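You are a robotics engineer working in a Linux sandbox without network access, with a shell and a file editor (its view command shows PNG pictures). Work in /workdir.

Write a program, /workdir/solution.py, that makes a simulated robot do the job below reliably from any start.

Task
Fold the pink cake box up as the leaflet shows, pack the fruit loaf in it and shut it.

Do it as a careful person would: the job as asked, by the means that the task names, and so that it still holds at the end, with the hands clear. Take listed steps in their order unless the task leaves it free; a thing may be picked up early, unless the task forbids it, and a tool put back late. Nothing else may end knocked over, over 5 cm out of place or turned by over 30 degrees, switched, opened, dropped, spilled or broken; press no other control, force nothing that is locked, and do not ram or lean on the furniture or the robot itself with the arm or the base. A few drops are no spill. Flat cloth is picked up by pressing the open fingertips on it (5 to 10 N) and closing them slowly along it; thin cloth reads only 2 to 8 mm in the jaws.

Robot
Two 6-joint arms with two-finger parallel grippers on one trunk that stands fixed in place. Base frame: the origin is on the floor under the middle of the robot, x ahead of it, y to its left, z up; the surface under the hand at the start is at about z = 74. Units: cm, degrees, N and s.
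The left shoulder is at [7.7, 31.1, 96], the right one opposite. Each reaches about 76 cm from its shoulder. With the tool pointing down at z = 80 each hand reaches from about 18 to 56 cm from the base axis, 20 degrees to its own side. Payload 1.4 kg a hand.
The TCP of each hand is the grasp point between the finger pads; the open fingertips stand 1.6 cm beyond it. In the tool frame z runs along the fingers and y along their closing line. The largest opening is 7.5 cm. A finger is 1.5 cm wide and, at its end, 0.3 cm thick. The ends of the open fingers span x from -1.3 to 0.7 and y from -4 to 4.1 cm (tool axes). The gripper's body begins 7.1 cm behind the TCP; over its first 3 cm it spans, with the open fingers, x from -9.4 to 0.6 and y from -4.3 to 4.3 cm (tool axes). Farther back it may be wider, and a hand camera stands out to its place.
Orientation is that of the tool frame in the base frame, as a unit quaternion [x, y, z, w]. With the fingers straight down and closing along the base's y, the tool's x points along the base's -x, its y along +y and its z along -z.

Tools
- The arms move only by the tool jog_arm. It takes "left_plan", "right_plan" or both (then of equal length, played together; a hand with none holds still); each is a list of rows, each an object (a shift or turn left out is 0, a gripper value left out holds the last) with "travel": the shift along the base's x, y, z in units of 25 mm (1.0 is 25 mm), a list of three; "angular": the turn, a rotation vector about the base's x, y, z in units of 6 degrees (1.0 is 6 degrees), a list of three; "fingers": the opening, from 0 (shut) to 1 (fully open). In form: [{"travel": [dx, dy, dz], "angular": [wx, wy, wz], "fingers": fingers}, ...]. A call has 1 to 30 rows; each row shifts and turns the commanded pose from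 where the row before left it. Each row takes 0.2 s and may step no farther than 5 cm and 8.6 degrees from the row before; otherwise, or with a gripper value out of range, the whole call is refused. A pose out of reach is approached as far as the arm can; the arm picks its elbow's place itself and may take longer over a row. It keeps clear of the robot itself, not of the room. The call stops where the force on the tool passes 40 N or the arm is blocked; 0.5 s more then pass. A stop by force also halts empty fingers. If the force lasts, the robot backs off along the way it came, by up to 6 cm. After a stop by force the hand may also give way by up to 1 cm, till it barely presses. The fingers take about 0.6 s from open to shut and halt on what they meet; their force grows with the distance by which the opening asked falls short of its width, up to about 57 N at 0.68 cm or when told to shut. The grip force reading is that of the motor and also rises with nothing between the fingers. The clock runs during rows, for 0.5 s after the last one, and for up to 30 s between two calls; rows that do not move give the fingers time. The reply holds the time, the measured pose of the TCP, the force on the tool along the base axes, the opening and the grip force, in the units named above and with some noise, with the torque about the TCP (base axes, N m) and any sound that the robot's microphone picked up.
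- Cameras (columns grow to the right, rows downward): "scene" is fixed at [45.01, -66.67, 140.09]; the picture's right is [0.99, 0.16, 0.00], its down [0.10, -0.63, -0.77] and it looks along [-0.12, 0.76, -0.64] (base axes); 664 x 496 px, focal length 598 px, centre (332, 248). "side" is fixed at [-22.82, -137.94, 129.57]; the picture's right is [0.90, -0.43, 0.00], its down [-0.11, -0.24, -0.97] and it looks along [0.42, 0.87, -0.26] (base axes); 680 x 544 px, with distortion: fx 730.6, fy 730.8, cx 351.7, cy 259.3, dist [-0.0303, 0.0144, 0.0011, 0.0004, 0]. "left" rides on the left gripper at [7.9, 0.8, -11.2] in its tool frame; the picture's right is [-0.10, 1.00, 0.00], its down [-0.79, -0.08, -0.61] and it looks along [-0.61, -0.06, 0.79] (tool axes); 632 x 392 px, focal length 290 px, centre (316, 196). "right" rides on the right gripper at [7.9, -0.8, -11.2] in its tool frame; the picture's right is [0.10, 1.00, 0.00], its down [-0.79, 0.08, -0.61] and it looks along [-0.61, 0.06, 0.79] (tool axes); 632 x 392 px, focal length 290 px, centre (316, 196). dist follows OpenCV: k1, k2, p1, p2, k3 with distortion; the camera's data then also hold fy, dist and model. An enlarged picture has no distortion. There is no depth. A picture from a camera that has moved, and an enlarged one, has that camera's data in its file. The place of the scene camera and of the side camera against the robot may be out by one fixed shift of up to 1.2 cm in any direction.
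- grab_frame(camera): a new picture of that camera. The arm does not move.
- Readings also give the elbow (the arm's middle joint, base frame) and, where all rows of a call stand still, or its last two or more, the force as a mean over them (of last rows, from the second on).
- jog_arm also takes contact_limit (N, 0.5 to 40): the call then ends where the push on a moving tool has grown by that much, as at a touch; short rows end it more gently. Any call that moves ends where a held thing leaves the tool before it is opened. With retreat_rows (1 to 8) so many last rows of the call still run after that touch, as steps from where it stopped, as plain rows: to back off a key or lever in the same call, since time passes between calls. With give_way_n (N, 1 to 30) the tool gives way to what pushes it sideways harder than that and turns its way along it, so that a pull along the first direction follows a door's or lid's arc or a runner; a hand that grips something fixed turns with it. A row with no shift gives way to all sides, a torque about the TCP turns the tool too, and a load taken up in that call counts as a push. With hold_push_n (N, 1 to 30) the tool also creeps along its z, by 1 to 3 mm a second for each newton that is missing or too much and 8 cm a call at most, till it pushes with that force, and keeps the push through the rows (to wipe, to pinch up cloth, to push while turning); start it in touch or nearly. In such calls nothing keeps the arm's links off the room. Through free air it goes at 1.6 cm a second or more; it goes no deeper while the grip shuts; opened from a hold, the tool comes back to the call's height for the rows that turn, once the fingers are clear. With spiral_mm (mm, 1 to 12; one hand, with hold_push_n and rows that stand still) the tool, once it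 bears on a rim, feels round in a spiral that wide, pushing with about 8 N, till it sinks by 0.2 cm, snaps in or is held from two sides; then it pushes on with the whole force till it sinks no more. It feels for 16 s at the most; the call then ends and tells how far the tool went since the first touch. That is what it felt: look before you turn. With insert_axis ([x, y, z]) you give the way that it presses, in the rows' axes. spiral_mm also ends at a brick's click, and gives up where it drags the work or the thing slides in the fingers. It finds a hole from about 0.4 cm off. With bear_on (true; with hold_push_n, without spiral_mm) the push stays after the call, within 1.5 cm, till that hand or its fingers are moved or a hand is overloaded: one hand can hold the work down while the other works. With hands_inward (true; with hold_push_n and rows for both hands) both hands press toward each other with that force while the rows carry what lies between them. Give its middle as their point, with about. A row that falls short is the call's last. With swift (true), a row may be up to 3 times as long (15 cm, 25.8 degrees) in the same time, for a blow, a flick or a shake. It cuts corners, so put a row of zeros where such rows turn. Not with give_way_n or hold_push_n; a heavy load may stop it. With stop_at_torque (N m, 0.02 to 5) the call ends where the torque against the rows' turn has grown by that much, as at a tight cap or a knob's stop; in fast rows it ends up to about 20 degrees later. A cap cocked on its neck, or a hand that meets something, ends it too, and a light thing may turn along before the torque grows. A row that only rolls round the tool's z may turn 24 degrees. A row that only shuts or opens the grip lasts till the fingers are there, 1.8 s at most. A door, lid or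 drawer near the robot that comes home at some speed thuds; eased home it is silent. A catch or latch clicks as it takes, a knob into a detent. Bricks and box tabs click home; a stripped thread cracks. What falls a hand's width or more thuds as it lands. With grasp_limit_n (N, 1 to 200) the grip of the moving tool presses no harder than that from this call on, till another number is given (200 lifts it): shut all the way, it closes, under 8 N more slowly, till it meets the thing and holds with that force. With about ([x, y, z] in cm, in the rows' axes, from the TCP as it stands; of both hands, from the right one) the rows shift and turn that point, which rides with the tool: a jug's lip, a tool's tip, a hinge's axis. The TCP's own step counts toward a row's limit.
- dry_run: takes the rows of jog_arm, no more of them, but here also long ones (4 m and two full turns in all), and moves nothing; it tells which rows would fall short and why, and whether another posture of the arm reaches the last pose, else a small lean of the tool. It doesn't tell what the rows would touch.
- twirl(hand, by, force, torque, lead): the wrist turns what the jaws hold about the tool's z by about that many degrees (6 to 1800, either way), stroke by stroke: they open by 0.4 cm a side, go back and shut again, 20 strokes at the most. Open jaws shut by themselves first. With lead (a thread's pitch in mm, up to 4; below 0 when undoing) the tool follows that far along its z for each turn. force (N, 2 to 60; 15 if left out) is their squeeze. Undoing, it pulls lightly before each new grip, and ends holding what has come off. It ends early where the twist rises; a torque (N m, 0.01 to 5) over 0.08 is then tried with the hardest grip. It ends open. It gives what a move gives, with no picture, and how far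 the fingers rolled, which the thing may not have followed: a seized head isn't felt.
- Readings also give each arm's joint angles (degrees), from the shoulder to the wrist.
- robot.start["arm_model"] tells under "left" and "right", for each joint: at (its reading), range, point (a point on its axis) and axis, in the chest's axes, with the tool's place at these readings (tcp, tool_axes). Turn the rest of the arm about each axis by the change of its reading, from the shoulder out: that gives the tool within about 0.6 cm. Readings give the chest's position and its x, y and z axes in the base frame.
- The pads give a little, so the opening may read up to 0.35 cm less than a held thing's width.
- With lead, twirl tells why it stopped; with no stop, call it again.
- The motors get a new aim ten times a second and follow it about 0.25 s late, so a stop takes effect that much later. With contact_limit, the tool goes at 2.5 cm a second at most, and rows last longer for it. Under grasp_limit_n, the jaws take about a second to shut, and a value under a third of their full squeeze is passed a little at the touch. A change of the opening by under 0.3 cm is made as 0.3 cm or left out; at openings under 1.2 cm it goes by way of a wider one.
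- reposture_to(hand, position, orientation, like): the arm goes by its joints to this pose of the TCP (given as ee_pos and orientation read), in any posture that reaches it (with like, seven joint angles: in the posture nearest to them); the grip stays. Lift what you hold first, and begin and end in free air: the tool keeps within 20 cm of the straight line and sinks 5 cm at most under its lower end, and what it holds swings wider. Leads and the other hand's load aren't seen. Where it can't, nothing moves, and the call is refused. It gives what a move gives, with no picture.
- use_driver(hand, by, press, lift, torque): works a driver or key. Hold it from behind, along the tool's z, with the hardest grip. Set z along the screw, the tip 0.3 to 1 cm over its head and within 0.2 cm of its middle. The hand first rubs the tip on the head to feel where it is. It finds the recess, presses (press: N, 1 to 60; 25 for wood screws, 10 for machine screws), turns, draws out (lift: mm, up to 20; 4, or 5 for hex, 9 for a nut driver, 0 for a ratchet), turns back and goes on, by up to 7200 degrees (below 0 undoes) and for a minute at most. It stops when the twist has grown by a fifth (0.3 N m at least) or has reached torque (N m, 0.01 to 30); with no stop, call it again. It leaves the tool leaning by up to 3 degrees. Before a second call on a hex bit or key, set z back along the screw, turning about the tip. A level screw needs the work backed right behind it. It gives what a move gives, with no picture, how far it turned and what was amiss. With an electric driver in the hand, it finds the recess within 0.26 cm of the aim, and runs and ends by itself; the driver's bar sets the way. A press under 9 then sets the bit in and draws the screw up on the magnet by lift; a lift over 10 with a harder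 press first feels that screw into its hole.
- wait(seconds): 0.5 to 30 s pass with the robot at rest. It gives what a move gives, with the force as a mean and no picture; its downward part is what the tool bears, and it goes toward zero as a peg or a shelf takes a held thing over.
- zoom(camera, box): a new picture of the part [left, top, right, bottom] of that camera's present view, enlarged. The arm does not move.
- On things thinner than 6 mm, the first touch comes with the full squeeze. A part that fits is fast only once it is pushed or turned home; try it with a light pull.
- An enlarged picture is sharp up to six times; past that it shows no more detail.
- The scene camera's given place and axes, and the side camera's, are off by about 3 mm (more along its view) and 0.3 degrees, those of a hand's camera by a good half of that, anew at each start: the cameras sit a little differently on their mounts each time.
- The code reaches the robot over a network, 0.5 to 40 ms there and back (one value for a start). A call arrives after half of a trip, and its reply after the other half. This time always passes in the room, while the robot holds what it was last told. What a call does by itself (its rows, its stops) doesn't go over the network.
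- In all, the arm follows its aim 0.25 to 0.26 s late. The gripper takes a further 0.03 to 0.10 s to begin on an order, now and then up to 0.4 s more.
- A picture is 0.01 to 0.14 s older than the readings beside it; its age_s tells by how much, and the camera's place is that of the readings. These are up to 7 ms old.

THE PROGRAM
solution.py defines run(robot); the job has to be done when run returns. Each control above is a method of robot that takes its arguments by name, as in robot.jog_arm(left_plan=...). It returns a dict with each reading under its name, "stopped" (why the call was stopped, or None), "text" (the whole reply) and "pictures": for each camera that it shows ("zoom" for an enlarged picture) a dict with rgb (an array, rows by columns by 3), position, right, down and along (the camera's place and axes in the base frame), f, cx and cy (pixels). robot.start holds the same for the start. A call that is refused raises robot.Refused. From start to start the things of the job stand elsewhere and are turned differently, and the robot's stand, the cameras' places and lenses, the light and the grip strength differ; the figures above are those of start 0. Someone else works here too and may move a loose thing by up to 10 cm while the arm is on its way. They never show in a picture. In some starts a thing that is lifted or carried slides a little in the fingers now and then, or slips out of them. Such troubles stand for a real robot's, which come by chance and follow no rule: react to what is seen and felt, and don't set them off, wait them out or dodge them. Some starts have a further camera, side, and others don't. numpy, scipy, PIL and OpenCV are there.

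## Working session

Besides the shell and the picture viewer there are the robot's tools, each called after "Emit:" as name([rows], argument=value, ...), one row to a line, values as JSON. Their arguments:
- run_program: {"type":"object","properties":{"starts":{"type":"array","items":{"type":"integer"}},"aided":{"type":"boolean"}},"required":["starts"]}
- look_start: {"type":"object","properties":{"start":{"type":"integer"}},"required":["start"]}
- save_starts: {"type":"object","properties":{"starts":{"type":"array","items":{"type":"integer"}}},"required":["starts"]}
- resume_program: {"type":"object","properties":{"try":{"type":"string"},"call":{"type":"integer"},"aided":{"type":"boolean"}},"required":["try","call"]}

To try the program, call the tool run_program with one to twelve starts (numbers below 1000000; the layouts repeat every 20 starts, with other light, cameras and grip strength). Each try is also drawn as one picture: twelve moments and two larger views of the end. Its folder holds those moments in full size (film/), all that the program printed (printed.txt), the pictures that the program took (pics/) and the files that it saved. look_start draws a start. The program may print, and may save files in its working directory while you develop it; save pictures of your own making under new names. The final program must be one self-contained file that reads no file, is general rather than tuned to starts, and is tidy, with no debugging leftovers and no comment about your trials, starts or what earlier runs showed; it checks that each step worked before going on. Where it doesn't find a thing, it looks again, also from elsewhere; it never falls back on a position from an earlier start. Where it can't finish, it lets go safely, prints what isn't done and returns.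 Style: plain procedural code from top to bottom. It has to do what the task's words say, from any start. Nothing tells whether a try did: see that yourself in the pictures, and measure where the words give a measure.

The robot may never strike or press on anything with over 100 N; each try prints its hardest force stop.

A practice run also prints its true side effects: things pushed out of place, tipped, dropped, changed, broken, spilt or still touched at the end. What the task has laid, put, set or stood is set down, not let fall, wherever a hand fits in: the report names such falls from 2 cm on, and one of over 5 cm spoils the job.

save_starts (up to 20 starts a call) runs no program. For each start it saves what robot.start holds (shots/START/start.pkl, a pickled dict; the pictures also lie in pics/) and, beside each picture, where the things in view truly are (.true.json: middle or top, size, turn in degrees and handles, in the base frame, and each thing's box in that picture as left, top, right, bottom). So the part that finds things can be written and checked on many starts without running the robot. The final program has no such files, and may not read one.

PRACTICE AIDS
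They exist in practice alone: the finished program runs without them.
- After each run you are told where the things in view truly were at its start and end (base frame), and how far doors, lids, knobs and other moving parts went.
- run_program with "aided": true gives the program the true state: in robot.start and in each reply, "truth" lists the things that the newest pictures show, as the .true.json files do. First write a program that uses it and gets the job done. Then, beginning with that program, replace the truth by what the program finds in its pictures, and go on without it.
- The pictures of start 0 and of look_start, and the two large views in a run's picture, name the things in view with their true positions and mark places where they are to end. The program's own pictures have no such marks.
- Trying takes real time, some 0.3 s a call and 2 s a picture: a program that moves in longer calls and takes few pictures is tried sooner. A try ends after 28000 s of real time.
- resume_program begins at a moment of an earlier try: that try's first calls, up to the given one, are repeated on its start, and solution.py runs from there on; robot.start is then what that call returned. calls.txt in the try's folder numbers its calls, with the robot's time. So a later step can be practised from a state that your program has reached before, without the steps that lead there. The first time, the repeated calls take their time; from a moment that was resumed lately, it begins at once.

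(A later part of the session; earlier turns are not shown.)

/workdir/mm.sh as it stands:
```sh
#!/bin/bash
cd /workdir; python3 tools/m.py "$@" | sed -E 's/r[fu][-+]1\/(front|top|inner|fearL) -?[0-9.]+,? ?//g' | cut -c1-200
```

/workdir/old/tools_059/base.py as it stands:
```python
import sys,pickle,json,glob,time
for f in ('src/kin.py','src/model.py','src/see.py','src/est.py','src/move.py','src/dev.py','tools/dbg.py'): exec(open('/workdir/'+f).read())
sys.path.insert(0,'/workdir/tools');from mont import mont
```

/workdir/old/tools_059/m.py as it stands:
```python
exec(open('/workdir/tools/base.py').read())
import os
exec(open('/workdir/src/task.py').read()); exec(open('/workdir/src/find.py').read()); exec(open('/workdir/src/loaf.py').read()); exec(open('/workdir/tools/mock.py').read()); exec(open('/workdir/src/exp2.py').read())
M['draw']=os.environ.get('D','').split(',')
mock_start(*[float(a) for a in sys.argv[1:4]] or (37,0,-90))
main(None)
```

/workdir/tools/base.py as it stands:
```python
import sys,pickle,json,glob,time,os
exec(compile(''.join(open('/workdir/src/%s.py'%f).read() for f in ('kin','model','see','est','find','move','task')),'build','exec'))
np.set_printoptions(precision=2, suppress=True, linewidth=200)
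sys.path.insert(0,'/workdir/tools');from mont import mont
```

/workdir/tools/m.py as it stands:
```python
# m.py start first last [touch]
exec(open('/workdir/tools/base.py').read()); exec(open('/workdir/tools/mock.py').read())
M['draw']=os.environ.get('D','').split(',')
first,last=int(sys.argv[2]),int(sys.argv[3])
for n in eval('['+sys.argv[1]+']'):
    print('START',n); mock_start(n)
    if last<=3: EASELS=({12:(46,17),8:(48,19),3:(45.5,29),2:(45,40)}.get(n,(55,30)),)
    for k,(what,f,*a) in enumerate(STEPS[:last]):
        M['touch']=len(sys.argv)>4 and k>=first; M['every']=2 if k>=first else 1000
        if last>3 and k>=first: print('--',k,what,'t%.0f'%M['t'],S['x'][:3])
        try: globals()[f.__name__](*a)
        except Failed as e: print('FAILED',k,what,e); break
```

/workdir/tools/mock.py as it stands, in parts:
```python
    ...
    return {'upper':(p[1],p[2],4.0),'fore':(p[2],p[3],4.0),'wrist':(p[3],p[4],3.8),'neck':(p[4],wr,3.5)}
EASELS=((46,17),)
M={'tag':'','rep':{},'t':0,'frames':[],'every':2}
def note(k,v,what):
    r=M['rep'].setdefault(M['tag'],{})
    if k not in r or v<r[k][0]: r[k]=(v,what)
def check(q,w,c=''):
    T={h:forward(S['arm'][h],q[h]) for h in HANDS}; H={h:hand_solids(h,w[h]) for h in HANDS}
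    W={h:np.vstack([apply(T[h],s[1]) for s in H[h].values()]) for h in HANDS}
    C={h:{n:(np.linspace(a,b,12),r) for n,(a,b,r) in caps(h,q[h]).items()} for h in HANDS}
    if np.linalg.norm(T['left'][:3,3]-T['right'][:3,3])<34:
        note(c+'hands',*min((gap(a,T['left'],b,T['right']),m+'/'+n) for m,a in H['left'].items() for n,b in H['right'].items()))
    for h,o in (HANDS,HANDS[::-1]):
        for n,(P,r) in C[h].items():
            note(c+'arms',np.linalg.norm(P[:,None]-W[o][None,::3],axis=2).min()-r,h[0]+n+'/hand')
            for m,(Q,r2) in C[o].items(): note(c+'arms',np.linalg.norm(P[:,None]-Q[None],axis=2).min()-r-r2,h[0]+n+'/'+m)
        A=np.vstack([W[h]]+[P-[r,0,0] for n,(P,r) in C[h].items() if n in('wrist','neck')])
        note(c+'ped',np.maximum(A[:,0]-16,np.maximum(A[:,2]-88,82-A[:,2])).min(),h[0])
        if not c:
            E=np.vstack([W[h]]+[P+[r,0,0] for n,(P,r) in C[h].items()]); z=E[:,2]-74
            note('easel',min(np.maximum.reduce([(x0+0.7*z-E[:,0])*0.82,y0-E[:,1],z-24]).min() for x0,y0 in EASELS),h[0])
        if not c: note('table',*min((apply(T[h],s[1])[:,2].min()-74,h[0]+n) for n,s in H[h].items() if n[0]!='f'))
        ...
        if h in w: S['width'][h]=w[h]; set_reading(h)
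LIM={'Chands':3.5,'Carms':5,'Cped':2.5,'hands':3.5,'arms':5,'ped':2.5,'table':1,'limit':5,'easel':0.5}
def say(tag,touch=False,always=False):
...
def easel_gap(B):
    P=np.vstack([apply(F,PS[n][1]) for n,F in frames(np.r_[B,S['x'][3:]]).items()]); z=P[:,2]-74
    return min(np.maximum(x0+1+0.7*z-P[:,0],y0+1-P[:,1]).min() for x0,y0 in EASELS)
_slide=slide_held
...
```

View /workdir/v/a.png

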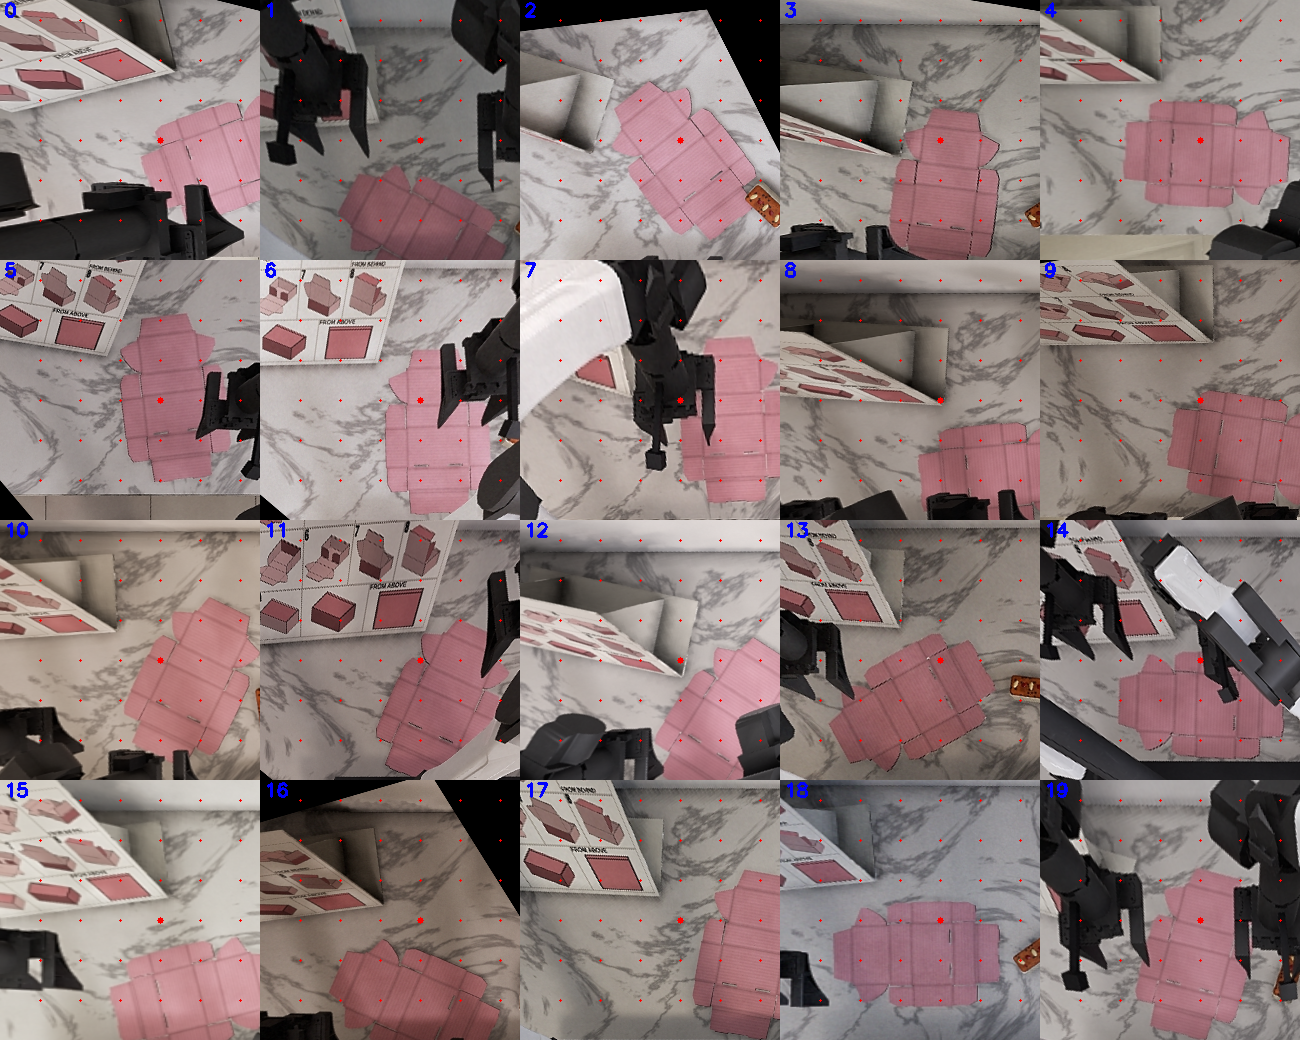

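```bash
cd /workdir && python3 - <<'E'
p='tools/mock.py'; s=open(p).read()
s=s.replace('''            E=np.vstack([W[h]]+[P+[r,0,0] for n,(P,r) in C[h].items()]); z=E[:,2]-74
            note('easel',min(np.maximum.reduce([(x0+0.7*z-E[:,0])*0.82,y0-E[:,1],z-24]).min() for x0,y0 in EASELS),h[0])''',
'''            for n,(E,r) in {'hand':(W[h],0),**C[h]}.items(): note('easel',easel_dist(E)-r,h[0]+n)''')
s=s.replace('''def check(q,w,c=''):''','''def easel_dist(E):
    return min(np.linalg.norm(np.maximum(np.c_[x0-E[:,0],y0-0.2*np.maximum(E[:,0]-x0,0)-E[:,1],E[:,2]-100.5],0),axis=1).min() for x0,y0 in EASELS)
def check(q,w,c=''):''')
s=s.replace("EASELS=((46,17),)","EASELS=((46,19.5),)")
s=s.replace("return min(np.maximum(x0+1+0.7*z-P[:,0],y0+1-P[:,1]).min() for x0,y0 in EASELS)","return easel_dist(P)").replace("'easel':0.5}","'easel':2}")
open(p,'w').write(s)
p='tools/m.py'; s=open(p).read()
s=s.replace("if last<=3: EASELS=({12:(46,17),8:(48,19),3:(45.5,29),2:(45,40)}.get(n,(55,30)),)","if last<=3: EASELS=({12:(46,19.5),8:(49.5,20),3:(46,29),2:(47,42),0:(67,16),9:(64,17),15:(55,18.5),7:(51,31),14:(55,26),17:(56,25),1:(55,30),16:(54,29)}.get(n,(56,30)),)")
open(p,'w').write(s)
E
python3 tools/m.py 17 3 16 2>&1 | cut -c1-150; python3 tools/m.py 12,8,3,2,15 0 3 | cut -c1-150
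```

```text
START 17
 take_loaf:1358        t4 easel 1.0 lhand;  
 take_loaf:1368        t6 easel 1.0 lhand;  
 park_loaf:1396        t10 easel 1.0 lhand;  
 put_loaf:1382         t11 easel 1.0 lhand;  
 put_loaf:1385         t12 easel 1.0 lhand;  
 drag:902              t18 easel 0.0 lhand;  
-- 3 fold the right side up t29 [ 39.5   0.  -90. ]
 lift_edge:1022        t45 Chands 3.3 rail/f+1;  
-- 4 fold the left side up t73 [ 39.5   0.  -90. ]
 lift_edge:1009        t77 easel 0.6 lwrist;  
 lift_edge:1011        t79 easel 0.6 lwrist;  
 press:874             t80 easel 0.6 lwrist;  
 press:875             t82 easel 0.6 lwrist;  
 lift_edge:1014        t83 easel 0.6 lwrist;  
 lift_edge:1015        t85 easel 0.7 lwrist;  
 lift_edge:1022        t90 easel 1.2 lwrist;  
 lift_edge:1023        t91 easel -0.6 lwrist;  
 fold_side:1053        t93 easel -3.2 lwrist;  
 fold_side:1054        t95 easel -3.1 lwrist;  
 fold_side:1056        t98 easel -3.0 lwrist;  
 fold_side:1058        t112 easel -3.0 lwrist;  
 let_go:880            t115 easel -3.0 lwrist;  
 survey:1027           t118 easel -3.2 lwrist;  
-- 5 turn the right front ear in t118 [ 39.5   0.  -90. ]
-- 6 turn the left front ear in t157 [ 39.5   0.  -90. ]
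-- 7 fold and lock the front wall t196 [ 39.5   0.  -90. ]
 carry_by_side:957     t200 easel 1.6 lhand;  
 slide_held:945        t206 easel 0.2 box;  
 roll_front:1144       t231 easel 1.8 lhand;  
-- 8 turn the left back ear in t265 [38. -3.  0.]
 hold_front:981        t273 easel 1.9 lhand;  
 slide_held:945        t274 easel 0.9 box;  
 fold_back_ear:1197    t279 easel 1.7 lwrist;  
-- 9 turn the right back ear in t294 [41. -8. -2.]
 fold_back_ear:1197    t298 easel -1.3 lfore;  
 fold_back_ear:1198    t302 easel -1.3 lfore;  
 fold_back_ear:1200    t313 easel -0.3 lfore;  
-- 10 fold the back wall up t313 [41. -8. -2.]
 raise_back:1212       t317 easel -3.8 lwrist;  
 raise_back:1213       t319 easel -0.8 lwrist;  
 raise_back:1215       t324 easel -0.7 lwrist;  
 raise_back:1217       t336 easel -0.5 lwrist;  
 raise_back:1219       t337 easel -0.5 lwrist;  
 raise_back:1222       t340 easel -0.5 lwrist;  
-- 11 fold the left wing in t340 [41. -8. -2.]
 hold_front:974        t342 easel 0.0 lhand;  
 hold_front:976        t344 easel 0.0 lhand;  
 hold_front:981        t347 easel 0.0 lhand;  
-- 12 fold the right wing in t376 [ 48.5 -10.   18. ]
 fold_wing:1236        t388 easel -1.0 lwrist;  
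 fold_wing:1239        t390 easel -3.8 lwrist;  
 fold_wing:1241        t396 easel -2.5 lwrist;  
-- 13 fold the flap in t408 [38.5 -9.  25. ]
 fold_flap:1259        t418 easel 0.0 lhand;  
 fold_flap:1262        t420 easel -2.4 lneck;  
 leave_front:988       t422 easel -2.4 lneck;  
 fold_flap:1265        t427 easel -1.7 lneck;  
 fold_flap:1272        t442 easel 0.0 lhand;  
-- 14 pack the loaf t442 [ 39.  -3. -15.]
 pack_loaf:1414        t446 easel 0.0 lhand;  
-- 15 shut the lid t464 [ 39.  -3. -15.]
 shut_lid:1307         t474 easel -3.8 lwrist;  
 shut_lid:1310         t475 easel -3.8 lwrist;  
 bring:1301            t477 easel -3.8 lwrist;  
 bring:1301            t478 easel -3.8 lwrist;  
 bring:1301            t480 easel -3.5 lwrist;  
 leave_front:988       t482 easel -0.6 lwrist;  
 shut_lid:1314         t485 easel -0.6 lwrist;  
 bring:1301            t487 easel 1.0 lwrist;  
 shut_lid:1324         t510 easel 0.5 lhand;  
START 12
 find_box:121          t31 limit 4.3 lj4;  
 drag:902              t36 easel 2.0 lhand;  
START 8
 find_box:121          t32 limit 4.3 lj4;  
START 3
START 2
 drag:902              t22 limit 4.2 lj4;  
 drag:909              t45 Cped 1.5 r;  
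 drag:910              t47 Cped 2.4 r;  
START 15
 drag:909              t45 Cped 2.4 l;  
 find_box:121          t52 limit 3.6 rj4;  
```

```bash
cd /workdir && wc -l src/*.py tools/*.py && cat mk.sh lg.sh
```

```text
  127 src/dev.py
  175 src/est.py
  138 src/find.py
   80 src/kin.py
   92 src/model.py
  222 src/move.py
  103 src/see.py
  679 src/task.py
    4 tools/base.py
   10 tools/gap.py
   12 tools/m.py
  149 tools/mock.py
   15 tools/mont.py
   51 tools/opt.py
    7 tools/rect.py
   21 tools/replay.py
   25 tools/selfc.py
   12 tools/selfc2.py
   23 tools/t_find.py
   16 tools/t_top.py
   38 tools/tune.py
 1999 total
#!/bin/bash
# mk.sh final | mk.sh 'python lines for the dev build'
cd /workdir; cat src/kin.py src/model.py src/see.py src/est.py src/find.py src/move.py src/task.py > build.py
if [ "$1" != final ]; then cat src/dev.py >> build.py; echo -e "$1" >> build.py; [ -n "$2" ] && cat "$2" >> build.py; fi
python3 -m py_compile build.py && cp build.py solution.py
#!/bin/bash
# lg.sh run [pattern] : summary of logs
cd /workdir; for d in runs/$1*; do echo "== $d"; grep -E "${2:-LOOK|NOTE|TROUBLE|Trace|Error|STOP|GAVE|END|STEP}" $d/log.txt | sed -E 's/  */ /g; s/ cpu [0-9.]+//; s/\[ /[/g' | cut -c1-${W:-170}; done
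```

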